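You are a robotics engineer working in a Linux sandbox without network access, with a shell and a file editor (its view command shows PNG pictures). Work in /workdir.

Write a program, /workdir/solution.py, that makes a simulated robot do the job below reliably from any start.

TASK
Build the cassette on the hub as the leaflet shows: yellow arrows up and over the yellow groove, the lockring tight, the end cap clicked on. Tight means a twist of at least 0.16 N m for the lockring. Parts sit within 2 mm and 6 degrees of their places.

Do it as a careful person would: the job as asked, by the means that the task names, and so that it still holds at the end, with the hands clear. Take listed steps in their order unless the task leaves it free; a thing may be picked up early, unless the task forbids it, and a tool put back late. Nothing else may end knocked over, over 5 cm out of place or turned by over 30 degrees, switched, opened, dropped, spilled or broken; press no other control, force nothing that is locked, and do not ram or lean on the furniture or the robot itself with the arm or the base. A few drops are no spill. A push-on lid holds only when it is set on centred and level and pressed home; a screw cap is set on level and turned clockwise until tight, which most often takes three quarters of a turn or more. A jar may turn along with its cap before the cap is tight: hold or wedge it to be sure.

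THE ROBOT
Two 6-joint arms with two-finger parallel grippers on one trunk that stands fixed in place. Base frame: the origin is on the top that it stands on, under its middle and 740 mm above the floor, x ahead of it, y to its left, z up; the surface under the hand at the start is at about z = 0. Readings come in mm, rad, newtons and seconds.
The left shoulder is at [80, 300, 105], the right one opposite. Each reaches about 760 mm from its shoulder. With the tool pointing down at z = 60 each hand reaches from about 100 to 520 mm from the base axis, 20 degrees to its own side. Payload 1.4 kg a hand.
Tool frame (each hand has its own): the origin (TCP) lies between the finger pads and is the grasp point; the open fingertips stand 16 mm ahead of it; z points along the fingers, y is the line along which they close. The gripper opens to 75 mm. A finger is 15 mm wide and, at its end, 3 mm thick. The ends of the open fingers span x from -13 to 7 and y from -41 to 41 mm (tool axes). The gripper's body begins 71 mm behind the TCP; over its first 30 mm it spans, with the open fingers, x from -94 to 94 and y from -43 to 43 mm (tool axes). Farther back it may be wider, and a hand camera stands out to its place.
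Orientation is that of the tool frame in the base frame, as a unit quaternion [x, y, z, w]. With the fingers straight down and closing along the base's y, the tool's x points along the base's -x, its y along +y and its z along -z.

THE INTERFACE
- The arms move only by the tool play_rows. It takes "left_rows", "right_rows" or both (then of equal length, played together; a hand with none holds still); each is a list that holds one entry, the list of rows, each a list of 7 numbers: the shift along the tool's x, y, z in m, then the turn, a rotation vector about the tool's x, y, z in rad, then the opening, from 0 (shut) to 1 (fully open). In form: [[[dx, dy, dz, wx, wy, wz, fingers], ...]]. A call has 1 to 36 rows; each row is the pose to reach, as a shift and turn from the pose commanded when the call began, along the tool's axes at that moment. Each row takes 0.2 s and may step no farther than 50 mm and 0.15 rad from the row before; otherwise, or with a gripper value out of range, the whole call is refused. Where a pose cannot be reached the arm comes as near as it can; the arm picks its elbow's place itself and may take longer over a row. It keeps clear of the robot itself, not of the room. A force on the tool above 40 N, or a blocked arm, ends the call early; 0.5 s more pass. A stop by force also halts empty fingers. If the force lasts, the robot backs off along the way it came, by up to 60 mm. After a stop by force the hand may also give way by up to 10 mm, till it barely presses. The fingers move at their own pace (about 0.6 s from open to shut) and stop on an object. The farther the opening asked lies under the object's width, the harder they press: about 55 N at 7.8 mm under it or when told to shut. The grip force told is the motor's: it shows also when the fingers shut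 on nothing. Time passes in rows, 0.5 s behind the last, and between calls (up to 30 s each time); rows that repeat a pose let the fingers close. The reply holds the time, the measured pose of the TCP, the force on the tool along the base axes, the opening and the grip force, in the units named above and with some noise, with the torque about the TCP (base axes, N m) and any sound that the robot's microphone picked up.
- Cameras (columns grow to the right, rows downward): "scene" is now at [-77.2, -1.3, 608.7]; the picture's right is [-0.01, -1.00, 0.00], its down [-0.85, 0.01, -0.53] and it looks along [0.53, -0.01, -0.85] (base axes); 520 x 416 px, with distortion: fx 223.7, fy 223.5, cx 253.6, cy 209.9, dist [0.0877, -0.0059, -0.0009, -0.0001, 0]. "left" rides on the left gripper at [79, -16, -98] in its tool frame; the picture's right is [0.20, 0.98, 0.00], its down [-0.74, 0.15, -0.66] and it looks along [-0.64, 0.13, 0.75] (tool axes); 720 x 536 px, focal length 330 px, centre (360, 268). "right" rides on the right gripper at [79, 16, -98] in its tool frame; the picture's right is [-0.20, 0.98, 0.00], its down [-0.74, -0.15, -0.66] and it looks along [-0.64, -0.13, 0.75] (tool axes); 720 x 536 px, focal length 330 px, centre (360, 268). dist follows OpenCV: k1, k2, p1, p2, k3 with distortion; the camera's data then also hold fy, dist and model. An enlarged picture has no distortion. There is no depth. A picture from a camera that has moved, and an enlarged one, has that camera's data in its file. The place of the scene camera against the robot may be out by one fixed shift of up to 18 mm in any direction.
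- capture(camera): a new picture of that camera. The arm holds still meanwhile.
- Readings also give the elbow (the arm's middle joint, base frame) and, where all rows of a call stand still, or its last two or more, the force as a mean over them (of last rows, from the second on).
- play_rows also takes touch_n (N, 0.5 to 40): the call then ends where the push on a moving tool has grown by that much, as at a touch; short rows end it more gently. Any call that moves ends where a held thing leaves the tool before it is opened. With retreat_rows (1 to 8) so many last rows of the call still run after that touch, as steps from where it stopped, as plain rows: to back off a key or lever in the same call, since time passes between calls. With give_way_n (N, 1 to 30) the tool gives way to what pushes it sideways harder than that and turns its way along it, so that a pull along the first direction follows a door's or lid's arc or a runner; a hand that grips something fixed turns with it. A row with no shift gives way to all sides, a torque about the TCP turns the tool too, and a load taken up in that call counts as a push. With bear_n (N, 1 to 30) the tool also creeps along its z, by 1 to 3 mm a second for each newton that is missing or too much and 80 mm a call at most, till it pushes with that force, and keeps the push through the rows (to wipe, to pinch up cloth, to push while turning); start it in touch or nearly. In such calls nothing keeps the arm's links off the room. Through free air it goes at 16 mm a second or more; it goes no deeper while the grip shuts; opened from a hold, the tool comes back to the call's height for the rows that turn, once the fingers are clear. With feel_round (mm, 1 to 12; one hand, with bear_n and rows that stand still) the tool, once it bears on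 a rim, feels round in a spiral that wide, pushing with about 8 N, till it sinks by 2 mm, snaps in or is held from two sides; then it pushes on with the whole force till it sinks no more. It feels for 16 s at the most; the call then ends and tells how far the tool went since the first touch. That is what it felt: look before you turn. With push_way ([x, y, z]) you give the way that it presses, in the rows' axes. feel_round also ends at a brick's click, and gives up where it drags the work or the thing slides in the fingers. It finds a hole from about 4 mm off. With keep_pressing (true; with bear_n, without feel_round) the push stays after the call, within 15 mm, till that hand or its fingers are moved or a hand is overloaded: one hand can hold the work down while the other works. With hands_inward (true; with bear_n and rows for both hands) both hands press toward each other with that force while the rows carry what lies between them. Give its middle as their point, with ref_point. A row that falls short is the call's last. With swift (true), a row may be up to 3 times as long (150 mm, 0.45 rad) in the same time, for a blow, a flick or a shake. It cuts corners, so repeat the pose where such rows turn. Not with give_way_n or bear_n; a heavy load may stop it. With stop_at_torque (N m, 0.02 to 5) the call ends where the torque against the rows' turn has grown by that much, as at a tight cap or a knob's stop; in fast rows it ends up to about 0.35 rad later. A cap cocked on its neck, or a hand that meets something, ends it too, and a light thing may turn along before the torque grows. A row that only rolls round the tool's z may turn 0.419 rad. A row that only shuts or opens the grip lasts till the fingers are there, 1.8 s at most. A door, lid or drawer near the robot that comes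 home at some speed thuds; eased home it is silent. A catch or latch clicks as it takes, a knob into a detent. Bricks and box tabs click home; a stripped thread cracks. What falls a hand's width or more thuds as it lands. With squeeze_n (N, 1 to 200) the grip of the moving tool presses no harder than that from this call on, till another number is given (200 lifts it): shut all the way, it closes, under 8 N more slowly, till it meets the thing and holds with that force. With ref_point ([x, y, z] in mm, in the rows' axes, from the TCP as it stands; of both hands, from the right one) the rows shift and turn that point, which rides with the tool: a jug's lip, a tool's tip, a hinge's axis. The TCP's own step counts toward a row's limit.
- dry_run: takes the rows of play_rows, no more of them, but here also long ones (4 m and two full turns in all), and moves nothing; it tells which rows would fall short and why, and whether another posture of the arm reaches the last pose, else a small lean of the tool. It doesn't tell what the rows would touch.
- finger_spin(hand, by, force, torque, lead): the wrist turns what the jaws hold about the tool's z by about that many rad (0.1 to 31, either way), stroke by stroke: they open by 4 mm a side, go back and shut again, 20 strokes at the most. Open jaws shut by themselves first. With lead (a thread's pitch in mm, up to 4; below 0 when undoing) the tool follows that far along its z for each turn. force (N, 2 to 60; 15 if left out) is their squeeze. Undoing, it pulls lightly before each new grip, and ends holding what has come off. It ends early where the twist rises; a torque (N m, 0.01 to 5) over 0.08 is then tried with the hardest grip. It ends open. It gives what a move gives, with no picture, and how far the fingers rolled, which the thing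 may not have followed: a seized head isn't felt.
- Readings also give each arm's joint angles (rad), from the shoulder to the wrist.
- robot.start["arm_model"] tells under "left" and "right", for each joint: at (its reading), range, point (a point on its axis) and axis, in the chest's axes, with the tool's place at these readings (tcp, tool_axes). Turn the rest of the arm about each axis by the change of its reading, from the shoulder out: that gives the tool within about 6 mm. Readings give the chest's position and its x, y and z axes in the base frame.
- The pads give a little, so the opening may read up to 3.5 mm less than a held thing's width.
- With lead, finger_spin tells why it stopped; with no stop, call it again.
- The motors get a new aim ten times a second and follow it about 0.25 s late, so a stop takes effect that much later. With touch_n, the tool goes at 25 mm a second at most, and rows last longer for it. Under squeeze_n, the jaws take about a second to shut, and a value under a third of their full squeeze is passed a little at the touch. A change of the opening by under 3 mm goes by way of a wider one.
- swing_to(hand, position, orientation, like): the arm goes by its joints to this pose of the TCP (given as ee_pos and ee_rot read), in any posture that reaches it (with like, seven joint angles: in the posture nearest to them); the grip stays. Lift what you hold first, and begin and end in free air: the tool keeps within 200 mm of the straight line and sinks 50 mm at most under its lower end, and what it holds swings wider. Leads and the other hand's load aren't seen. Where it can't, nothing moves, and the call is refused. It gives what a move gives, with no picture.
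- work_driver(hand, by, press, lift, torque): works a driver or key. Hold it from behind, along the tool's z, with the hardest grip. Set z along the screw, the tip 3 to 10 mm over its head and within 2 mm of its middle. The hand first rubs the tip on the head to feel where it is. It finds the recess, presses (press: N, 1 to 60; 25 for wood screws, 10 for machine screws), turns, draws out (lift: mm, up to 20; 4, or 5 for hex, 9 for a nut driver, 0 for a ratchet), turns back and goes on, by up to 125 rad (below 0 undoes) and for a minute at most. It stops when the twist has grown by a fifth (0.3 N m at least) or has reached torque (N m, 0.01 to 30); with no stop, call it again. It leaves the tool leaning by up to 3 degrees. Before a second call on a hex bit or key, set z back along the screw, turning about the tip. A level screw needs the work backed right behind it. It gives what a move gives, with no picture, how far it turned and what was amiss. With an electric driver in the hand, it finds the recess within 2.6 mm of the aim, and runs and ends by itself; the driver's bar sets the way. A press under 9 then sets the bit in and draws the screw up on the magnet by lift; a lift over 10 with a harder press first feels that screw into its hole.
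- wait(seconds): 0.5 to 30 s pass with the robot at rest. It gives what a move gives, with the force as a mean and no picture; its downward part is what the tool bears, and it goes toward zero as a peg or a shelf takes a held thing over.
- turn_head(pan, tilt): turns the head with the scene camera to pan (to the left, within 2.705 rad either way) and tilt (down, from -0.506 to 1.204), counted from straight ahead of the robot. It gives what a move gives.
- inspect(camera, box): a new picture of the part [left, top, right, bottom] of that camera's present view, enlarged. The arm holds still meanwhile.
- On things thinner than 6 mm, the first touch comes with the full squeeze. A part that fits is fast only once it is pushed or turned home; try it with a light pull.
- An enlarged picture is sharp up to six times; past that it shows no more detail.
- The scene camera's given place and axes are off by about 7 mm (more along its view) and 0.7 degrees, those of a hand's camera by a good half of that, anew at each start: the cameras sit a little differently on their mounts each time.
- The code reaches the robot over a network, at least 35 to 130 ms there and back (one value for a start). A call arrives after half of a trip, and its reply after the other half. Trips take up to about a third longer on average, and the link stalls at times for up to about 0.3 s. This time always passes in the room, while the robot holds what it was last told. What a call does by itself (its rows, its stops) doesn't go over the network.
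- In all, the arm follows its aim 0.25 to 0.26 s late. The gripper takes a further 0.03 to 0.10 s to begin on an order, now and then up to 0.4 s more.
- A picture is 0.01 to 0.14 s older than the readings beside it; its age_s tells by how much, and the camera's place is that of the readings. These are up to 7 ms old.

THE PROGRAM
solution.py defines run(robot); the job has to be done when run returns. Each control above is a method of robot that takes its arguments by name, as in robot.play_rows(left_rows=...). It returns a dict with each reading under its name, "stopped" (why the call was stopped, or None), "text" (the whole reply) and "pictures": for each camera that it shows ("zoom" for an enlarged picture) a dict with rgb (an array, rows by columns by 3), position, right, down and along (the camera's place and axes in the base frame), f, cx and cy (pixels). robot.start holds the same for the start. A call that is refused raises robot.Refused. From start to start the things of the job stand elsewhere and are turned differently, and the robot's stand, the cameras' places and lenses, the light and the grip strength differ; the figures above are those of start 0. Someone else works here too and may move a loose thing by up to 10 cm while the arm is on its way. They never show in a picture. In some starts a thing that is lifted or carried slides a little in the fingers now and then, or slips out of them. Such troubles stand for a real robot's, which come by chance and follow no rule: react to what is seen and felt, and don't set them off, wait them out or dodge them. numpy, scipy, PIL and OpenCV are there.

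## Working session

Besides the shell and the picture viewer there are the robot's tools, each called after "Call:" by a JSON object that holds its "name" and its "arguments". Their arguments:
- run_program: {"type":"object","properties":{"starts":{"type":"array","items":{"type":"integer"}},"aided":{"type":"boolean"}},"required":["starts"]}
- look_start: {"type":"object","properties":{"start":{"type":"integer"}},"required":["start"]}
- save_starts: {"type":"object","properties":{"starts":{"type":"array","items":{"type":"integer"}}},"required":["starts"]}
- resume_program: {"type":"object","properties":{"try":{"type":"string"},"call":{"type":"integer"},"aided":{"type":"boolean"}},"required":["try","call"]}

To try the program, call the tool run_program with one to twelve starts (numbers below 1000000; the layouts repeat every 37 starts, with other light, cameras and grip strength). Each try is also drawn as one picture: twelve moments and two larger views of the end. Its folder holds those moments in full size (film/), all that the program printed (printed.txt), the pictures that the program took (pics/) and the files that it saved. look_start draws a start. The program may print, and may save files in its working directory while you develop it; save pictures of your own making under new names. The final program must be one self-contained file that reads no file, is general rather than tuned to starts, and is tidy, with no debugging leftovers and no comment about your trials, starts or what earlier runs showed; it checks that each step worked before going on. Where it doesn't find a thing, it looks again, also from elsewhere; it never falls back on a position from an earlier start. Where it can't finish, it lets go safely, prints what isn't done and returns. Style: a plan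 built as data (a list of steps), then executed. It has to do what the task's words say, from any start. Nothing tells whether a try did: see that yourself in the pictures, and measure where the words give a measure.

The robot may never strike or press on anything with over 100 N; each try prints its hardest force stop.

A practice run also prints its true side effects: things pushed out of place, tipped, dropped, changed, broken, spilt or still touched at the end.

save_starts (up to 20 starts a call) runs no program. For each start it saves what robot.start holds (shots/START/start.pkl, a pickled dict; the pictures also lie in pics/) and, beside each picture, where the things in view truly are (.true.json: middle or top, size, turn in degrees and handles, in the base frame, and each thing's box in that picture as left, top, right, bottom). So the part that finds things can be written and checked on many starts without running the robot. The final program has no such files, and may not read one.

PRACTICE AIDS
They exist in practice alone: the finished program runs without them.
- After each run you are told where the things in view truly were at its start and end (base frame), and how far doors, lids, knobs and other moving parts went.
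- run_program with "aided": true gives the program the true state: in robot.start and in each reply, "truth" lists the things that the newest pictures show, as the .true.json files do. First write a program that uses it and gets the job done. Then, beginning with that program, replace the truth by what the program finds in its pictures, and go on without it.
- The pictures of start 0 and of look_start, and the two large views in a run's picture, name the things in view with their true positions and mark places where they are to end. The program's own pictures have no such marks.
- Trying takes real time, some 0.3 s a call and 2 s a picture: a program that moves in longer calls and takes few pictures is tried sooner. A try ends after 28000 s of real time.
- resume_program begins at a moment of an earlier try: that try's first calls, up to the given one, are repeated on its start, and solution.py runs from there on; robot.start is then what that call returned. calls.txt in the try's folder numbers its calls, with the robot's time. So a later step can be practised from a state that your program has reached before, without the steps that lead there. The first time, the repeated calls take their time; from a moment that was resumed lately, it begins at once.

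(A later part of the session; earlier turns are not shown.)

```bash
cd /workdir/src; cat h_grips.py i_handling.py
```

```text
# --------------------------------------------------------------------------------------- grips

PAD, SMALL = 11.5, 31
FINGER_CORNERS = np.array([(4, 16), (5.1, 3), (-7, 16), (-27, -10)])


class Grips:
    """Ways to hold a part: poses of the tool in the part's frame, with their costs. A pinch holds
    the two faces, the other grips hold edges. The fingers reach over the part by entry, give or take
    the play. Grips of the same style differ only by a turn about the part's axis."""

    def __init__(self, kind, poses, costs, styles, entry, width, play=np.inf):
        self.kind, self.poses, self.costs, self.styles = kind, poses, costs, styles
        self.entry, self.width, self.play, self.pinch = entry, width, play, kind == "pinch"
        self.opening = min(FULL_OPENING, width + (20 if self.pinch else 13))
        self.squeeze = {"pinch": 200, "rim": 25, "edge": 25, "twist": 45}[kind]

    def __getitem__(self, k):
        return Grips(self.kind, self.poses[k], self.costs[k], self.styles[k], self.entry, self.width, self.play)

    def like(self, poses):
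        """Grips of the same kind at other poses."""
        return Grips(self.kind, poses, np.zeros(len(poses)), np.zeros(len(poses)), self.entry, self.width, self.play)

    def backed_off(self, mm):
        """The tool on its way to the grip, with the finger tips some mm short of the part."""
        return self.poses @ shift(0, 0, -self.entry - mm)

    def sides(self):
        """The directions in which the hand stands from the part's axis, in degrees."""
        body = self.poses @ [0, 0, -60, 1]
        return np.degrees(np.arctan2(body[..., 1], body[..., 0]))


def pinch_grips(shape):
    """Grips on the faces, pointing at the bore or a little aside of it."""
    turn, aside, roll = grid(np.arange(-180, 180, 5), [-30, -15, 0, 15, 30], [-90, 90]).T
    reach = np.clip(shape.radius - 14, 21.5, 25) if shape.radius > SMALL else 13
    tips = shifts(reach + 5 * np.abs(np.sin(np.radians(aside))), 0, shape.height - SHEET / 2)
    poses = rz(turn) @ tips @ rz(aside) @ ry(-90) @ rz(roll) @ shift(1.5, 0, -16)
    return Grips("pinch", poses, np.abs(aside) * 3 / (shape.teeth or 11) ** 2, aside + roll * 10, shape.radius - reach, SHEET)


def rim_grips(shape, depths, leans, kind="rim"):
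    """Grips across the part from above, with the fingers reaching below its top by one of the
    depths; the first depth is the best. On a sprocket the pads meet two teeth."""
    turns, odd = np.arange(0, 360, 10.0), shape.teeth % 2
    if shape.teeth:
        count = shape.teeth * (1 + odd)
        turns = 360 / count * (np.arange(count) + odd / 2) + 90
    turn, lean, depth = grid(turns, leans, depths).T
    drop = (polar(1, lean) @ (FINGER_CORNERS - (-0.8, PAD))[:, ::-1].T).max(1)
    pads = shifts(2.2 * odd * np.sign(np.sin(np.radians((turn + 90) * shape.teeth))), 0, shape.height - depth + drop)
    poses = rz(turn) @ pads @ ry(-lean) @ DOWN @ shift(0.8, 0, -PAD)
    costs = np.sqrt(np.abs(lean - 27) + 4) / 12 - 1 / 6 + 0.3 * (depth != depths[0])
    return Grips(kind, poses, costs, lean + depth / 100, max(depths) + 1, 2 * shape.radius, max(depths) ** 2 / 25)


def edge_grips(shape):
    """Grips for a sprocket or a spacer that lies flat: one finger tip in the bore, the other one
    outside, between two teeth. The poses end a little above the part."""
    count, outer = shape.teeth or 24, shape.radius - 1.5 * bool(shape.teeth)
    tooth, side, lean = grid(np.arange(count) + 0.5, (-1, 1), (-40, -20, 0, 20, 40)).T
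    tips = rz(360 / count * tooth - 90 * side) @ shifts(0, side * (outer + 16.6) / 2, shape.height + 2 + np.abs(lean) / 40)
    poses = tips @ ry(-lean) @ DOWN @ shifts(1.5 - 3.7 * np.sign(lean), 0, -16)
    return Grips("edge", poses, np.abs(lean) / 80, lean + side, 0, outer - 16.6)


def placing_grips(shape):
    """The grips with which a part can be set on the hub."""
    if shape.colour:
        return rim_grips(shape, (8,) if shape.entry else (6, 4.5), (-30, -15, 0, 10, 20, 27, 34, 42, 50, 62, 75, 90))
    if shape.radius > SMALL:
        return pinch_grips(shape)
    return rim_grips(shape, (5 if shape.height > 3 else 6,), (20, 27, 34, 42, 50))


def underside_grips(shape):
    """Grips for a part that lies upside down or on its side."""
    grips = rim_grips(shape, (8 if shape.entry else 10.5,), (-30, -15, 0, 15, 27, 42, 60, 75, 90))
    grips.poses = shift(0, 0, shape.height) @ rx(180) @ grips.poses
    return grips


# ------------------------------------------------------------------------------------ handling

SEAT_TURN = rz(180)


def joint_rating(first, second):
    """Ratings of all pairs; the worse of the two counts most."""
    return np.minimum(first[:, None], second) + 0.2 * (first[:, None] + second)


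def alike(part, grips):
    """Which grips can stand in for each other: a round part may be set down with another turn."""
    return np.eye(len(grips.styles), dtype=bool) if part.shape.teeth else grips.styles[:, None] == grips.styles


def only_best(ratings, within):
    return np.where(ratings > ratings.max() - within, ratings, -np.inf)


class Handling(Survey):
    """Takes parts and carries them."""

    def go(self, arm, goal, opening=None, ignore=()):
        """Travels, and lets the other arm make way if need be."""
        q = goal if goal.ndim == 1 else arm.solve(goal)[0]
        try:
            if self.clearance(arm, q[None], opening, ignore)[0] < min(15, self.clearance(arm, q[None], opening, ignore, [])[0]):
                raise Trouble("the other arm is in the way")
            self.route(arm, q, max(arm.width, opening or 0), ignore)
        except Trouble:
            self.other(arm).travel(RESTING)
        arm.travel(q, opening, ignore)

    def carrier(self, part):
        return next((arm for arm in self.arms if arm.held is part), None)

    def withdraw(self):
        """Takes the hands out of close quarters after something went wrong: an empty one backs off, a full one rises."""
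        for arm in sorted(self.arms, key=lambda arm: bool(arm.held)):
            here = arm.pose()
            rise = np.clip(self.over_hub(22)[2, 3] - arm.held.pose()[2, 3], 10, 60) if arm.held else 0
            goal = shift(0, 0, rise) @ here if arm.held else here @ shift(0, 0, -30)
            poses = np.array([between(here, goal, share) for share in (0, 0.5, 0.75, 1)])
            q, room = arm.solve(poses)
            gaps = self.clearance(arm, q)
            best = np.where(room > 0.01, gaps, -np.inf).argmax()
            if gaps[0] < 15 and best:
                if not arm.held:
                    arm.fingers_to(max(arm.opening, arm.width + 4))
                arm.glide(poses[best], 6)

    # ---- choosing grips

    def rate(self, arm, poses, width, ignore, needed):
        """How good each of some ways is. A way is a column of tool poses; each row has to keep the
        distance in needed. A way that cannot be gone gets minus infinity."""
        q, room = arm.solve(poses)
        room = room.min(0)
        able = np.flatnonzero(room > 0.05)
        rating = np.full(len(room), -np.inf)
        if len(able):
            spare = np.min([self.clearance(arm, row[able], width, ignore, []) - least for row, least in zip(q, needed)], 0)
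            rating[able] = np.where(spare > 0, np.sqrt(np.minimum(room[able] / 0.4, 1)) + 0.7 * np.sqrt(np.clip(spare / 15, 0, 1)), -np.inf)
        return rating

    def rate_picks(self, arm, part, grips, here=None):
        """Ratings of grips for taking a part from where it is, or from another pose."""
        here = part.pose() if here is None else here
        poses = np.array([here @ grips.poses, here @ grips.backed_off(20), shift(0, 0, 30) @ here @ grips.poses])
        return self.rate(arm, poses, grips.opening, (part, self.holder(part)), (1.5, 8, 8)) - grips.costs

    def holder(self, part):
        return part.parent if part.parent in self.fixtures else None

    def over_hub(self, height):
        return self.hub.pose() @ shift(0, 0, height) @ SEAT_TURN

    def on_hub(self):
        return [thing for thing in self.things if self.hub in (thing, thing.parent)]

    def rate_places(self, arm, part, grips):
        low = part.shape.entry - 7
        poses = np.array([self.over_hub(low) @ grips.poses, self.over_hub(28) @ grips.poses,
                          self.over_hub(low) @ grips.backed_off(15)])
        rating = self.rate(arm, poses, grips.opening, self.on_hub(), (5, 10, 8)) - grips.costs
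        if grips.pinch:
            for height in np.linspace(self.stack_top() + 4, low, 3, endpoint=False):
                deep = self.over_hub(height) @ grips.poses
                rating -= 0.17 * np.isinf(self.rate(arm, deep[None], 6, self.on_hub() + [self.stand], (2,)))
        if part.shape.threaded:
            able = np.isfinite(rating).reshape(36, -1)
            sweep = np.cumprod([np.roll(able, k, 0) for k in range(1, 13)], 0).sum(0).ravel()
            rating = np.where(sweep > 2, 0.5 * rating + 0.08 * sweep, -np.inf)
        return rating

    def stack(self):
        """The sprockets and spacers on the hub, lowest first."""
        return sorted((part for part in self.parts.values() if part.parent is self.hub and not part.shape.colour),
                      key=lambda part: part.value[2, 3])

    def stack_top(self):
        return sum(part.shape.height for part in self.stack()) - 36.2

    def choose(self, part, grips, picks, places):
        """The rating of the best grip for both taking a part and setting it down, and its number for each."""
        ratings = np.where(alike(part, grips), joint_rating(picks, places), -np.inf)
        return ratings.max(), *np.unravel_index(ratings.argmax(), ratings.shape)

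    def poses_in_air(self):
        """Random poses in the free room between the arms."""
        poses = shifts(*self.random.uniform((220, -220, 180), (420, 160, 340), (8000, 3)).T)
        poses[:, :3, :3] = Rotation.from_quat(self.random.normal(size=(len(poses), 4))).as_matrix()
        return poses

    def meeting(self, giver, part, ours, offered, theirs, wanted):
        """The best way to pass a part to the other hand, by the ratings of the grips for each: the
        two grips and the pose of the part, or None."""
        taker = self.other(giver)
        first, second = (np.flatnonzero(np.isfinite(rating)) for rating in (offered, wanted))
        if not len(first) or not len(second):
            return None
        (these, radii), (those, sizes) = giver.hand_balls(ours.opening), taker.hand_balls(theirs.opening)
        needed = radii + 0.035 * norm(these) + (sizes + 0.035 * norm(those))[:, None] + 1
        those = apply(theirs.poses[second], those)
        gaps = np.array([(distances(those, balls) - needed).min((1, 2)) for balls in apply(ours.poses[first], these)])
        worth = np.where(gaps > 0, joint_rating(offered[first], wanted[second]) + 0.04 * np.minimum(gaps, 12), -np.inf)
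        poses, best = self.poses_in_air(), (-np.inf, None)
        for k in np.argsort(-worth - 0.2 * self.random.random(worth.shape), None)[:min(20, np.isfinite(worth).sum())]:
            i, j = first[k // len(second)], second[k % len(second)]
            able = poses[giver.solve(poses @ ours.poses[i])[1] > 0.12]
            (q, room), (p, space) = (arm.solve(np.array([able @ grip.poses, able @ grip.backed_off(20)]))
                                     for arm, grip in ((giver, ours[i]), (taker, theirs[j])))
            room = np.minimum(room.min(0), space.min(0))
            for n in np.argsort(-room)[:12]:
                rating = worth.flat[k] + np.sqrt(np.clip(room[n] / 0.4, 0, 1))
                if (room[n] > 0.12 and rating > best[0]
                        and self.clearance(giver, q[:, n], ours.opening, (part,), []).min() > 30
                        and self.clearance(taker, p[:, n], theirs.opening, (part,), []).min() > 30
                        and (self.clearance(taker, p[:, n], theirs.opening, (part,), q[:1, n]) > (2, 12)).all()):
                    best = rating, (ours[i], theirs[j], able[n])
        return best[1]

    def relay(self, giver, part, ours, offered):
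        """Meetings that bring a part into a good grip for the hub. Where the hands would be in each
        other's way, they pass it to and fro by pinches, about a third of a turn further each time."""
        finals, pinches, meetings = placing_grips(part.shape), pinch_grips(part.shape), []
        places = np.array([np.where(alike(part, finals), self.rate_places(arm, part, finals), -np.inf).max(1) for arm in self.arms])
        places = dict(zip(self.arms, only_best(places, 0.4)))
        for _ in range(5 * np.isfinite(offered).any()):
            taker = self.other(giver)
            last = self.meeting(giver, part, ours, offered, finals, places[taker])
            if last:
                return meetings + [last]
            off = np.abs(wrap(pinches.sides() - ours.sides()[offered.argmax()] - 120))
            further = np.where(off < 75, 1.5 - pinches.costs - (off - 12).clip(0) / 30, -np.inf)
            meetings.append(self.meeting(giver, part, ours, offered, pinches, further))
            if not meetings[-1]:
                break
            giver, ours, offered = taker, meetings[-1][1][None], np.array([1.5])
        return []

    # ---- looking

    def look_round(self, arm):
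        """Places a hand against the fixtures."""
        return self.fit([self.picture(arm.camera)], self.fixtures)

    def close_up(self, camera, part):
        margin = 6 + 2 * norm(part.doubt(camera)[:3])
        return self.picture(camera, apply(part.pose(), (0, 0, part.shape.height / 2)), part.shape.radius + margin)

    def tinted(self, picture, part):
        """Whether a part's colour shows where the part is believed to be."""
        shape = part.shape
        body = apply(part.pose(), np.vstack([level(circle(0.85 * shape.radius, 20)[0], z * shape.height) for z in (0.5, 0.7, 0.9)]))
        body = body[~self.hidden(body, picture.camera.pose()[:3, 3], part)]
        return len(body) > 0 and picture.sample(picture.colour(shape.colour), picture.project(body)).mean() > 0.4

    def recognise(self, picture, part):
        """Fits a part to a picture if its edges and its colour are there."""
        kept = self.belief.keep()
        if self.fit([picture], list(filter(None, (part, self.holder(part)))), {part: 0.34}):
            if not part.shape.colour or self.tinted(picture, part):
                return True
        self.belief.restore(kept)
        return False

    def spot(self, arm, part):
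        """Finds a part in a close picture, though it may have moved a little."""
        picture = self.close_up(arm.camera, part)
        for doubt in (0.2, 1.5, 4):
            part.loosen(spread(doubt, np.multiply(1.5 * doubt, (1, 1, 0.5 * bool(part.shape.teeth)))))
            if self.recognise(picture, part):
                return
        raise Missing(part)

    def read_arrow(self, picture, part):
        """Finds a sprocket and its arrow."""
        turns, middle = np.arange(-180.0, 180), part.shape.spots[0][1].mean(0)
        for _ in range(3):
            fitted = self.recognise(picture, part)
            poses = part.pose() @ rz(turns)
            hidden = self.hidden(apply(poses, middle[None])[:, 0], picture.camera.pose()[:3, 3], part)
            scores = self.scan(picture, part.shape, poses) * ~hidden
            near = wrap(turns - turns[scores.argmax()])
            if scores.max() < 0.4 or scores[np.abs(near) > 25].max() > 0.7 * scores.max():
                return False
            turn = wrap(turns[scores.argmax()] + np.average(near, weights=scores ** 4 * (np.abs(near) < 25)))
            if fitted and abs(turn) < 5:
                part.unread = False
                return True
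            part.value = part.value @ rz(turn)
            part.loosen(spread(0.3, (0, 0, 3)))
        return False

    def nearer_arm(self, point):
        return min(self.arms, key=lambda arm: norm(point[:2] - (60, -300 * arm.side)))

    def study(self, left):
        """Reads the arrows of some sprockets, from as few places as will do."""
        for attempt in range(len(left) + 3):
            if not left:
                return
            middle = np.mean([part.pose()[:3, 3] for part in (left if attempt == 0 else left[:1])], 0)
            arm = self.nearer_arm(middle)
            way = left[0].pose()[:3, 2] + (-0.3, 0, 0.9) + self.random.normal(size=3) * 0.1 * min(attempt, 3)
            self.go(arm, self.viewpoint(arm, middle, 270 if attempt == 0 else 200, way), SLIT)
            self.look_round(arm)
            left = [part for part in left
                    if not (arm.camera.shows(part.pose()[:3, 3]) and self.read_arrow(self.close_up(arm.camera, part), part))]

    def read_in_hand(self, arm, part):
        """Shows a held sprocket to the head's camera, one face after the other, until its arrow is read."""
        eye = self.scene.pose()[:3, 3]
        for _ in range(6):
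            part.turn_over(spread(1.2, 2.5))
            poses = self.poses_in_air()
            q, room = arm.solve(poses @ inv(part.value))
            facing = (poses[:, :3, 2] * unit(eye - poses[:, :3, 3])).sum(1).clip(None, 0.85) * (room > 0.15)
            some = np.argsort(-facing)[:60]
            hidden = [arm.hides(apply(poses[k], level(circle(21, 12)[0], 0)), eye, q[k]).mean() for k in some]
            best = some[(facing[some] - hidden - 2 * (self.clearance(arm, q[some], others=[]) < 30)).argmax()]
            self.other(arm).travel(RESTING)
            arm.travel(q[best])
            self.look_round(arm)
            if self.read_arrow(self.close_up(self.scene, part), part):
                return
        raise Trouble(f"the arrow of the {part.name} is not in sight")

    # ---- taking

    def grasp(self, arm, part, grip):
        """Closes on a part from a little way off."""
        self.look_round(arm)
        self.spot(arm, part)
        near = grip.backed_off(-3 if grip.pinch else 3)
        arm.glide(part.pose() @ near, 6)
        self.spot(arm, part)
        arm.settle(part.pose() @ near, 3, 2, tries=2)
        arm.glide(part.pose() @ grip.poses, 5)
        for attempt in range(3):
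            if attempt:
                arm.fingers_to(grip.opening)
            arm.settle(part.pose() @ grip.poses, 1.6 if grip.pinch else 1.0, 1.2, tries=3)
            if grip.kind == "edge":
                arm.glide(part.pose() @ shift(0, 0, -11) @ grip.poses, 2)
            arm.fingers_to(0, squeeze_n=grip.squeeze)
            if abs((inv(part.pose()) @ arm.pose() - grip.poses)[2, 3]) < grip.play:
                break
        if abs(arm.width - grip.width + 1) > (6 if grip.kind == "edge" else 3):
            arm.fingers_to(grip.opening)
            arm.glide(part.pose() @ grip.backed_off(20), 6)
            raise Missing(part)

    def clasp(self, arm, part, grip):
        """Lets a part ride with a hand, centred between its pads."""
        ideal, believed = inv(grip.poses), inv(arm.pose()) @ part.pose()
        turn = offset(ideal, believed)[3:] * ([0, 0, 1] if grip.pinch else [1, 1, 0])
        value = ideal @ frame(turn=turn)
        value[[0, 2], 3] = believed[[0, 2], 3]
        yaw = 2.5 * bool(part.shape.teeth)
        part.put(arm.tool, value, spread((1.5, 1.5, 0.5), (0.8, 0.8, yaw)) if grip.pinch else spread(1.0, (2.5, 2.5, yaw)))
        arm.held, arm.hold = part, grip

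    def approach(self, arm, part, grip, travel):
        """Goes to a little way off a grip. A hand that is to pinch first rolls aside, to see the face."""
        goal = arm.solve(part.pose() @ grip.backed_off(20))[0]
        if grip.pinch:
            views = goal + np.outer([-0.7, -0.5, 0.5, 0.7], np.eye(6)[5])
            sight = np.abs((inv(part.pose()) @ forward(arm.side, views) @ arm.camera.value)[:, 2, 3])
            sight *= (arm.solve(forward(arm.side, views))[1] > 0.02) & (self.clearance(arm, views, grip.opening, (part,)) > 8)
            if sight.any():
                travel(arm, views[sight.argmax()], grip.opening, (part,))
                self.look_round(arm)
                self.spot(arm, part)
        travel(arm, part.pose() @ grip.backed_off(20), grip.opening, (part,))

    def take(self, arm, part, grip):
        self.approach(arm, part, grip, self.go)
        self.grasp(arm, part, grip)
        self.clasp(arm, part, grip)
        arm.glide(shift(0, 0, 30) @ arm.pose(), 6)

    def hand_over(self, part, pick, place, pose):
        giver = self.carrier(part)
        taker = self.other(giver)
        self.go(giver, pose @ inv(part.value))
        self.look_round(giver)
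        self.spot(giver, part)
        self.approach(taker, part, place, Arm.travel)
        self.grasp(taker, part, place)
        self.clasp(taker, part, place)
        giver.held = None
        giver.fingers_to(pick.opening)
        giver.glide(giver.pose() @ shift(0, 0, -pick.entry - 25), 8)

    def pass_on(self, part, meetings=()):
        """Passes a held part from hand to hand until the grip suits the hub. Where no meetings are
        given, or one has failed, they are planned from the grip as it is."""
        for _ in range(3):
            arm = self.carrier(part)
            try:
                meetings = meetings or self.relay(arm, part, arm.hold.like(inv(part.value)[None]), np.array([1.5]))
                for meeting in meetings:
                    self.hand_over(part, *meeting)
            except Trouble:
                if not self.carrier(part):
                    raise
                self.withdraw()
                meetings = ()
            if meetings:
                if not part.shape.teeth:
                    arm = self.carrier(part)
                    turns = arm.hold.like(rz(np.arange(0, 360, 10)) @ arm.hold.poses)
                    part.value = part.value @ rz(-10 * self.rate_places(arm, part, turns).argmax())
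                return
        raise Trouble(f"the {part.name} cannot be brought into a good grip")

    def fetch(self, part):
        """Gets a part into a hand that can set it on the hub. Returns False if it lies too awkwardly."""
        grips = placing_grips(part.shape)
        picks = {arm: self.rate_picks(arm, part, grips) for arm in self.arms}
        choices = {arm: self.choose(part, grips, picks[arm], self.rate_places(arm, part, grips)) for arm in self.arms}
        arm = max(self.arms, key=lambda arm: choices[arm][0] + 0.1 * arm.side)
        rating, pick, place = choices[arm]
        if rating < 0.95 and grips.pinch:
            relays = {giver: self.relay(giver, part, grips, offered)
                      for giver, offered in zip(self.arms, only_best(np.array(list(picks.values())), 0.5))}
            giver = min(self.arms, key=lambda arm: len(relays[arm]) or np.inf)
            if relays[giver] and rating < 1.1 - 0.15 * len(relays[giver]):
                self.take(giver, part, relays[giver][0][0])
                self.pass_on(part, relays[giver])
                return True
        if np.isfinite(rating):
            self.take(arm, part, grips[pick])
            part.value = part.value @ grips.poses[pick] @ inv(grips.poses[place])
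        return np.isfinite(rating)

    def scoop(self, part):
        """Takes a sprocket or a spacer that lies anyhow with the grip that has most room, and passes it on."""
        offers = []
        for grips in (edge_grips(part.shape), pinch_grips(part.shape), placing_grips(part.shape)):
            fingers = apply(part.pose() @ grips.poses, [(-1.5, side * (grips.opening / 2 + 2), 8) for side in (-1, 1)])
            room = self.room_at(fingers.reshape(-1, 3), part).reshape(-1, 2).min(1)
            offers += [(self.rate_picks(arm, part, grips) + 0.05 * room.clip(0, 11), arm, grips) for arm in self.arms]
        ratings, arm, grips = max(offers, key=lambda offer: offer[0].max())
        if np.isinf(ratings.max()):
            raise Missing(part, "is out of reach")
        self.take(arm, part, grips[(ratings + 0.1 * self.random.random(len(ratings))).argmax()])
        self.spot(arm, part)
        if part.unread:
            self.read_in_hand(arm, part)
        self.pass_on(part)

    # ---- putting aside

    def room_at(self, points, part):
        """How far points are from all things but one part."""
        return np.min([block_distance(apply(inv(thing.pose()), points), np.array(thing.shape.bulk)) for thing in self.things
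                       if thing.shape.bulk and thing is not part and not thing.lost], 0)

    def free_spot(self, part):
        """A place on the table between the arms with room around it."""
        spots = level(grid(np.arange(150, 400, 10), np.arange(-240, 60, 10)), self.table.pose()[2, 3])
        room = np.minimum(self.room_at(spots, part), norm(spots[:, :2] - self.hub.pose()[:2, 3]) - 90)
        return shift(*spots[(np.minimum(room, 65) - 0.1 * norm(spots[:, :2] - (220, -100))).argmax()])

    def set_down(self, part, spot):
        arm = self.carrier(part)
        self.go(arm, shift(0, 0, 30) @ spot @ inv(part.value))
        self.look_round(arm)
        self.recognise(self.close_up(arm.camera, part), part)
        arm.glide(shift(0, 0, 6) @ spot @ inv(part.value), 5)
        arm.settle(shift(0, 0, 4) @ spot, 2.5, 3, part.value, 2)
        arm.glide(shift(0, 0, -1) @ spot @ inv(part.value), 2)
        arm.held = None
        arm.fingers_to(arm.hold.opening)
        part.put(self.table, inv(self.table.pose()) @ shift(*part.pose()[:2, 3], self.table.pose()[2, 3]), spread((3, 3, 1), (1, 1, 0)))
        arm.glide(shift(0, 0, 10) @ arm.pose() @ shift(0, 0, -25 - arm.hold.entry * arm.hold.pinch), 6)

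    def put_aside(self, arm):
        """Lays down what a hand holds, as flat as the grip allows. It has to be found again."""
        part = arm.held
        turn, tilt, spin, gap = grid(np.arange(0, 360, 30), np.arange(0, 181, 20), np.arange(0, 360, 30), (1, 7)).T
        upright, slope = polar(1, tilt).T
        spots = self.free_spot(part) @ shifts(0, 0, gap + part.shape.radius * slope - part.shape.height * upright.clip(None, 0))
        spots = spots @ rz(turn) @ ry(tilt) @ rz(spin)
        tools = np.array([spots, shift(0, 0, 30) @ spots]) @ inv(part.value)
        ratings = self.rate(arm, tools, arm.hold.opening, (part,), (2, 8)) - 2 * slope - gap / 15
        if np.isinf(ratings.max()):
            raise Trouble(f"there is no place to lay the {part.name} down")
        self.set_down(part, spots[ratings.argmax()])
        part.lost, part.unread = True, bool(part.shape.teeth)

    def stand_up(self, part):
        """Stands the lockring or the end cap upright at a free spot. If it has to be turned over, it changes hands."""
        spot, tops, unders = self.free_spot(part), placing_grips(part.shape), underside_grips(part.shape)
        settings = {arm: self.rate_picks(arm, part, tops, spot) for arm in self.arms}
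        (rating, pick, place), arm = max(((self.choose(part, tops, self.rate_picks(arm, part, tops), settings[arm]), arm)
                                          for arm in self.arms), key=lambda choice: choice[0][0])
        if np.isfinite(rating):
            self.take(arm, part, tops[pick])
            part.value = part.value @ tops.poses[pick] @ inv(tops.poses[place])
            return self.set_down(part, spot)
        offers = [(self.rate_picks(arm, part, grips), arm, grips) for arm in self.arms for grips in (unders, tops)]
        for picks, arm, grips in sorted(offers, key=lambda offer: -offer[0].max()):
            meeting = self.meeting(arm, part, grips, picks, tops, settings[self.other(arm)])
            if meeting:
                self.take(arm, part, meeting[0])
                self.hand_over(part, *meeting)
                return self.set_down(part, spot)
        raise Missing(part, "is out of reach")
```

```bash
cd /workdir/src; cat k_finding.py j_stacking.py
```

```text
# ------------------------------------------------------------------------------------- finding

class Finding(Stacking):
    """Finds parts that lie loose."""

    def ground_at(self, point):
        """What lies under a point: the table or a base plate, and the height of its top."""
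        for plate in (self.stand, self.tray, self.rack):
            if (np.abs(apply(inv(plate.pose()), point)[:2]) < plate.shape.bulk[0][3:5]).all():
                return plate, apply(plate.pose(), (0, 0, PLATE))[2]
        return self.table, self.table.pose()[2, 3]

    def on_bench(self, points):
        x, y, _ = apply(inv(self.stand.pose()), points).T
        return (points[..., 0] > 20) & (x < 290) & (y > -560) & (y < 400)

    def blobs(self, picture, part):
        """Poses at which a patch of the part's colour and about its size shows, likeliest first."""
        shape, eye, found = part.shape, picture.camera.pose()[:3, 3], []
        mask = cv2.morphologyEx((picture.colour(shape.colour) > 0.5).astype(np.uint8), cv2.MORPH_CLOSE, np.ones((3, 3)))
        _, _, stats, middles = cv2.connectedComponentsWithStats(mask)
        for area, pixel in zip(stats[1:, 4], middles[1:]):
            point = picture.ground(pixel, self.table.pose()[2, 3] + shape.height / 2)
            point = picture.ground(pixel, self.ground_at(point)[1] + shape.height / 2)
            seen = apply(inv(picture.camera.pose()), point)
            share = area * (seen[2] / picture.focal) ** 2 * seen[2] / norm(seen) / (3 * shape.radius ** 2)
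            arrow = norm(apply(inv(self.stand.pose()), point)[:2] - (-33, 0)) < 7 and share < 0.6
            if seen[2] > 0 and 0.15 < share < 2.5 and self.on_bench(point) and not arrow and not self.hidden(point[None], eye, part)[0]:
                found.append((abs(np.log(share)), shift(*point - (0, 0, shape.height / 2))))
        return [pose for _, pose in sorted(found, key=lambda entry: entry[0])]

    def tracing(self, picture, point):
        sights = [Sight(picture, thing, self.hidden) for thing in self.things if thing.shape.walls and not thing.lost]
        return Tracing(picture, point, self.covered(picture, point[2], [self.leaflet]), sights, self.table.pose()[2, 3])

    def rings(self, picture, part):
        """Poses at which the edges of a sprocket or a spacer show, likeliest first."""
        tracing, found = self.tracing(picture, picture.ground(picture.size / 2, PLATE)), []
        points = picture.ground(grid(*(np.arange(0, size, max(2, 2.5 * tracing.zoom)) for size in picture.size)), PLATE)
        points = points[self.on_bench(points)]
        slopes, turns = np.array([(0, 0)] + [(slope, turn) for slope in (28, 60) for turn in range(0, 360, 90)]).T
        tilts = rz(turns) @ ry(slopes)
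        poses = shifts(*points.T) @ tilts[:, None]
        sights = unit(picture.camera.pose()[:3, 3] - points)
        scores = np.array([tracing.rate(circle(BORE, 20), some, 2.5) for some in poses])
        scores *= (1 - slopes / 220)[:, None] * (tilts[:, :3, 2] @ sights.T > 0.45)
        for _ in range(min(10, len(points))):
            tilt, k = np.unravel_index(scores.argmax(), scores.shape)
            raised = sights[k] / sights[k, 2] * part.shape.radius * np.sin(np.radians(slopes[tilt]))
            found.append(trace(tracing, part.shape, shift(*raised) @ poses[tilt, k], self.random))
            scores[:, norm(points - points[k]) < 14] = -1
        return [pose for score, pose in sorted(found, key=lambda entry: -entry[0]) if score > 0.27]

    def candidates(self, picture, part):
        return self.blobs(picture, part) if part.shape.colour else self.rings(picture, part)

    def guesses(self, picture, part, seed):
        """Ways in which a part may lie near a seed pose: the pose, its doubt and a bonus for the likelier ones."""
        shape, toothed = part.shape, bool(part.shape.teeth)
        if shape.colour:
            middle, down = shift(*apply(seed, (0, 0, shape.height / 2))), shift(0, 0, -shape.height / 2)
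            return ([(middle @ turn @ down, spread(4, (3, 3, 0)), 0.03) for turn in (np.eye(4), rx(180))]
                    + [(middle @ rz(yaw) @ ry(25) @ down, spread(5, (14, 14, 0)), 0) for yaw in range(0, 360, 90)]
                    + [(middle @ rz(yaw) @ ry(90) @ down, spread(4, (10, 4, 0)), 0) for yaw in range(0, 360, 20)])
        _, pose = trace(self.tracing(picture, seed[:3, 3]), shape, seed, self.random)
        collar = (shape.height - SHEET) * toothed
        below = picture.ground(picture.project(pose[:3, 3]), self.ground_at(pose[:3, 3])[1] - collar / 2)
        flat = shift(*below) @ hinge(2, np.arctan2(pose[1, 0], pose[0, 0]))
        return [(seed, spread(1.5, (3, 3, 3 * toothed)), 0), (pose, spread(2, (5, 5, 3 * toothed)), 0),
                (flat, spread((2, 2, 0.4 + collar / 2), (0.5, 0.5, 3 * toothed)), 0.04)]

    def identify(self, arm, part, seed):
        """Tries the ways in which a part may lie against a close picture."""
        picture = self.picture(arm.camera, apply(seed, (0, 0, part.shape.height / 2)), part.shape.radius + 14)
        kept, last, best = self.belief.keep(), part.pose(), (0.38 if part.shape.colour else 0.45, None)
        for pose, sigma, bonus in self.guesses(picture, part, seed):
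            part.put(self.table, inv(self.table.pose()) @ pose, sigma)
            if self.recognise(picture, part) and self.quality[part] + bonus > best[0]:
                if part.shape.colour or abs(unit(apply(inv(part.pose()), arm.camera.pose()[:3, 3]))[2]) > 0.35:
                    best = self.quality[part] + bonus, self.belief.keep()
            self.belief.restore(kept)
        if best[1]:
            self.belief.restore(best[1])
            moved = (np.abs(offset(last, part.pose())) > spread(3, 4)).any()
            part.lost, part.unread = False, part.unread or moved and bool(part.shape.teeth)
            if part.unread:
                if apply(inv(part.pose()), arm.camera.pose()[:3, 3])[2] < 0:
                    part.turn_over(spread(1, 2))
                self.read_arrow(picture, part)

    def open_side(self, point):
        """The direction from which a point near the hub is best seen."""
        away = np.r_[point[:2] - self.hub.pose()[:2, 3], 0]
        return unit(away) * np.clip(1 - norm(away) / 160, 0, 1) * (norm(away) > 20) + (0, 0, 1)

    def examine(self, part, seeds):
        """Has a close look at some poses that lie together, and at what else shows around them."""
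        point, face = seeds[0][:3, 3], seeds[0][:3, 2]
        arm = self.nearer_arm(point + (0, -60, 0))
        way = self.open_side(point) + (-0.3, 0, 0) + (0 if part.shape.colour else 0.7 * face * (1, 1, 0))
        try:
            self.go(arm, self.viewpoint(arm, point, 190, way + 0.15 * self.random.normal(size=3)), SLIT)
        except Trouble:
            return
        picture = self.picture(arm.camera)
        self.fit([picture], self.fixtures)
        for seed in [seed for seed in self.candidates(picture, part) if norm(seed[:2, 3] - point[:2]) < 130][:3] + seeds:
            if part.lost:
                self.identify(arm, part, seed)

    def overviews(self, part):
        """Pictures of the bench: from the head first, then from the hands wherever nothing was seen yet."""
        stand = self.stand.pose()
        unseen = apply(stand, level(grid(np.arange(-270, 271, 15), np.arange(-540, 381, 15)), PLATE + 6))
        behind = apply(inv(self.leaflet.parent.pose()), unseen)
        unseen = unseen[((behind[:, 0] < 0) | (np.abs(behind[:, 1]) > LEAFLET[0] / 2)) & (self.room_at(unseen, part) > 5)]
        for arm in self.arms:
            arm.travel(RESTING)
        for k in range(18):
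            if k < 3:
                picture = self.picture(self.scene, apply(stand, (0, (0, -330, 250)[k], 0)), 240)
            else:
                wanted = np.exp(-0.5 * norm((unseen - stand[:3, 3] - (0, -80, 0)) / (150, 300, 1e3)) ** 2)
                point = unseen[(np.exp(-0.5 * (distances(unseen, unseen) / 60) ** 2) @ wanted).argmax()]
                unseen, arm = unseen[norm(unseen - point) > 25], self.nearer_arm(point + (0, -60, 0))
                try:
                    self.go(arm, self.viewpoint(arm, point, 300, self.open_side(point)), SLIT)
                except Trouble:
                    continue
                picture = self.picture(arm.camera)
                self.fit([picture], self.fixtures)
            eye = picture.camera.pose()
            near = (apply(inv(eye), unseen)[:, 2] > 50) & (norm(unseen - eye[:3, 3]) < 1.8 * picture.focal)
            unseen = unseen[~(near & picture.inside(picture.project(unseen), 15) & ~self.hidden(unseen, eye[:3, 3], part))]
            yield picture
            if len(unseen) < 3:
                return

    def find(self, part):
        """Looks for a part until it is recognised from near by: first where it last was, then all over the bench."""
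        seeds, seen, part.lost = [part.pose()], part.parent, True
        part.attach(self.table, spread(0, 0))
        if norm(self.error(part)[0]) < 80:
            seeds += [self.over_hub(part.shape.entry), self.over_hub(self.stack_top())]
        if seen:
            self.examine(part, seeds)
        for picture in self.overviews(part) if part.lost else ():
            for seed in self.candidates(picture, part)[:3]:
                self.examine(part, [seed])
                if not part.lost:
                    return
        if part.lost:
            raise Trouble(f"the {part.name} is not to be found")


# ------------------------------------------------------------------------------------ stacking

STIR = np.array([(*polar(min(0.3 + k / 12, (25 - k) / 4), 72 * k), -max(1, k - 20)) for k in range(1, 25)])


class Stacking(Handling):
    """Sets parts on the hub."""

    def error(self, part, height=0.0):
        """Shift (mm) and turn (degrees) of a part from its place at a height over the hub."""
        error = offset(self.over_hub(height), part.pose())
        return error[:3], np.degrees(error[3:]) * [1, 1, bool(part.shape.teeth)]

    def height(self, part):
        return self.error(part)[0][2]

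    def post_watch(self, arm, tools, radius):
        """Brings the free hand's camera to where it sees the other hand work in some poses. If
        there is no room for it, the head's camera watches."""
        watcher, ways, top = self.other(arm), arm.solve(np.array(tools))[0], self.hub.pose()[:3, 3]
        own = unit((tools[0] @ arm.camera.value)[:3, 3] - top)
        home = unit(links(watcher.side, watcher.tool.q)[0, :3, 3] - top)
        way = unit(np.r_[home[:2] - 0.5 * own[:2], 0]) * (0.5 if radius > SMALL else 1.0) + (0, 0, 1)
        try:
            self.go(watcher, self.viewpoint(watcher, top, 165, way, 15, ways), SLIT)
            self.look_round(watcher)
            self.watchers = [watcher.camera, arm.camera]
        except Trouble:
            watcher.travel(RESTING)
            self.watchers = [self.scene, arm.camera]

    def hub_pictures(self, part, cameras):
        middle = (self.hub.pose()[:3, 3] + apply(part.pose(), (0, 0, part.shape.height / 2))) / 2
        return [self.picture(camera, middle, np.clip(part.shape.radius + 6, 26, 42)) for camera in cameras]

    def watch(self, part, slip=0.0, both=True):
        """Measures a part against the hub; it may have slipped in the fingers by about slip."""
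        part.loosen(spread(0.1 + slip, np.multiply(0.2 + 3 * slip, (1, 1, bool(part.shape.teeth)))))
        pictures = self.hub_pictures(part, self.watchers[:1 + (both or self.scene in self.watchers)])
        for doubt in (0, 2, 5):
            part.loosen(spread(doubt, np.multiply(2 * doubt, (1, 1, bool(part.shape.teeth)))))
            if self.fit(pictures, [part, self.hub], {part: 0.38}):
                return
        raise Missing(part)

    def bring(self, arm, part):
        """Carries a part to a little above the hub."""
        entry = part.shape.entry
        self.post_watch(arm, [self.over_hub(height) @ inv(part.value) for height in (0, 40, entry - 20)], part.shape.radius)
        self.go(arm, self.over_hub(28) @ inv(part.value))
        self.look_round(arm)
        self.watch(part)

    def finger_floor(self, arm, part):
        """The height of a part, held by its rim, at which the finger tips meet the sprocket below."""
        tips = apply(inv(part.value), [(x, side * arm.width / 2, z) for x, z in FINGER_CORNERS for side in (-1, 1)])
        return self.stack_top() - SPACER * (not self.stack()[-1].shape.teeth) - tips[:, 2].min()

    def deep_enough(self, arm, part):
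        """The height down to which a part has to be worked before it is let go."""
        if part.shape.colour or arm.hold.pinch:
            return part.shape.engaged
        return max(part.shape.engaged, self.stack_top() + 0.7, self.finger_floor(arm, part) + 0.8)

    def thread(self, arm, part):
        """Works a part onto the hub: lines it up, sets it on and stirs it under a light push."""
        entry = part.shape.entry
        arm.glide(self.over_hub(19) @ inv(part.value), 5)
        arm.settle(self.over_hub(19), 2.5, 1.5, part.value, 2)
        if entry < 10:
            arm.glide(self.over_hub(entry + 6) @ inv(part.value), 5)
        for attempt in range(6):
            for look in range(3):
                self.watch(part, 0.3 * bool(attempt), attempt > 0 and look == 0)
                move, turn = self.error(part, entry + 5)
                if norm(move[:2]) < 1.4 and abs(move[2]) < 3 and norm(turn) < 1.5:
                    break
                arm.settle(self.over_hub(entry + 5), 0.8, 1.0, part.value, 2)
            hover, start, point = arm.aim, part.pose(), self.hub.pose()[:3, 3]
            goal = self.over_hub(entry - 2.5) @ rz((0, 0, 1, -1, 2, -2)[attempt])
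            aims = arm.aims_for([between(start, goal, k) @ inv(part.value) for k in (0.3, 0.6, 0.85, 1)])
            touch = aims[-1]
            arm.play(np.vstack([aims, touch + arm.lean([(0, 0, -1), (0, 0, -2.5)], point)]))
            for forces in (None, STIR):
                if forces is not None:
                    arm.play(touch + arm.lean(forces, point))
                excess = self.height(part) - self.deep_enough(arm, part)
                if excess > -1.2:
                    self.watch(part, 0.3, excess < 1.2)
                move, turn = self.error(part)
                if move[2] < self.deep_enough(arm, part) and norm(move[:2]) < (2.5 if move[2] < entry - 3 else 0.9):
                    return
            arm.play(arm.ramp(arm.aim, hover, 5))
            arm.glide(self.over_hub(entry + 7) @ inv(part.value), 4)
        raise Trouble(f"the {part.name} does not go on the hub")

    def way_down(self, arm, part):
        """Tool poses that carry a pinched sprocket down the splines and then draw the fingers off
        it, low enough that it cannot wedge. There are none if the grip does not allow it."""
        seat, held, radius = self.stack_top(), inv(part.value), part.shape.radius
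        below, best = max([0] + [other.shape.radius for other in self.stack()[-2:]]), (500, [])
        for aside in (0, 25, -25, 50, -50):
            tools = shifts(*np.outer(np.arange(0, 90, 4), apply(rz(aside), held[:3, 2]) * (-1, -1, 0)).T) @ held
            tips = norm(apply(tools, [(x, 0, 16) for x in (-7, -2, 4)])[..., :2]).min(-1)
            tools, tips = tools[tips < radius + 22], tips[tips < radius + 22]
            if not 18.7 < tips[0] < radius - 6 or tips.min() < 18.7:
                continue
            heights, raised = seat + 0.5 + 0.25 * (below - tips - 12).clip(0) + 0.7 * (tips - radius - 5).clip(0), 0
            for _ in range(30):
                poses = self.over_hub(0) @ shifts(0, 0, heights + raised) @ tools
                q, room = arm.solve(poses)
                blocked = (self.clearance(arm, q, 6, self.on_hub() + [part, self.stand], []) < 1) | (room < 0.02)
                raised = raised + blocked
                if not blocked.any():
                    best = min(best, (raised[tips < radius].sum() + abs(aside), poses), key=lambda choice: choice[0])
                    break
        return best[1]

    def let_down(self, arm, part):
        """Slides a part down as far as the fingers can follow and lets it go."""
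        seat, grip = self.stack_top(), arm.hold
        if grip.pinch:
            low, *away = list(self.way_down(arm, part)) or [arm.pose(), arm.pose() @ shift(0, 0, -grip.entry - 12)]
        else:
            low = self.over_hub(max(seat, self.finger_floor(arm, part) - 1)) @ inv(part.value)
        if low[2, 3] < arm.pose()[2, 3] - 1:
            arm.glide(low, 4)
        if low[2, 3] < arm.pose()[2, 3] - 2.5:
            arm.play(arm.aim + arm.lean(np.c_[polar(1, 90 * np.arange(8)), np.full(8, -1.5)], self.hub.pose()[:3, 3]))
        arm.held = None
        arm.fingers_to(grip.width + (3.2 if grip.pinch else 10))
        self.expect_seated(part)
        if grip.pinch:
            arm.play(arm.aims_for(away))
        else:
            arm.glide(shift(0, 0, 30) @ arm.pose(), 8)

    def expect_seated(self, part):
        sigma = spread((0.2, 0.2, 0.25), (0.3, 0.3, 1.2 * bool(part.shape.teeth)))
        part.put(self.hub, shift(0, 0, self.stack_top()) @ SEAT_TURN, sigma)

    def seated(self, part, camera, mm):
        """Whether a part lies within some mm of its seat, a sprocket with its tabs in the grooves."""
        place, (picture,) = part.value, self.hub_pictures(part, [camera])
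        kept = self.belief.keep()
        if self.fit([picture], [part, self.hub], {part: 0.38}):
            error = offset(place, part.value)
            if abs(error[2]) < mm and norm(error[3:5]) < mm / 27:
                return True
        self.belief.restore(kept)
        return False

    def press(self, part, gap, newtons):
        """Presses a part on the hub down with the finger tips, which stand a gap apart."""
        grips, top = rim_grips(ring_shape(gap / 2, part.shape.height), (0,), (15, 27, 42)), self.hub.pose()[:3, 3]
        tools = np.array([self.over_hub(height) @ grips.poses for height in (self.height(part), 20)])
        ratings = {arm: self.rate(arm, tools, gap, self.on_hub(), (3, 8)) - grips.costs + 0.3 * self.random.random(len(grips.costs))
                   for arm in self.arms}
        arm = max(self.arms, key=lambda arm: ratings[arm].max())
        low, high = tools[:, ratings[arm].argmax()]
        self.go(arm, high, gap)
        self.look_round(arm)
        self.fit(self.hub_pictures(part, [arm.camera]), [self.hub], {self.hub: 0.35})
        arm.settle(high, 0.8, 1.0, tries=4)
        above = arm.aim
        arm.glide(low, 4)
        arm.play(arm.aim + arm.lean(np.vstack([STIR[::2] * (1, 1, 2), np.linspace((0, 0, -3), (0, 0, -newtons), 8)]), top))
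        arm.play(arm.ramp(arm.aim, above, 10))
        self.watchers = [arm.camera, self.scene]
```

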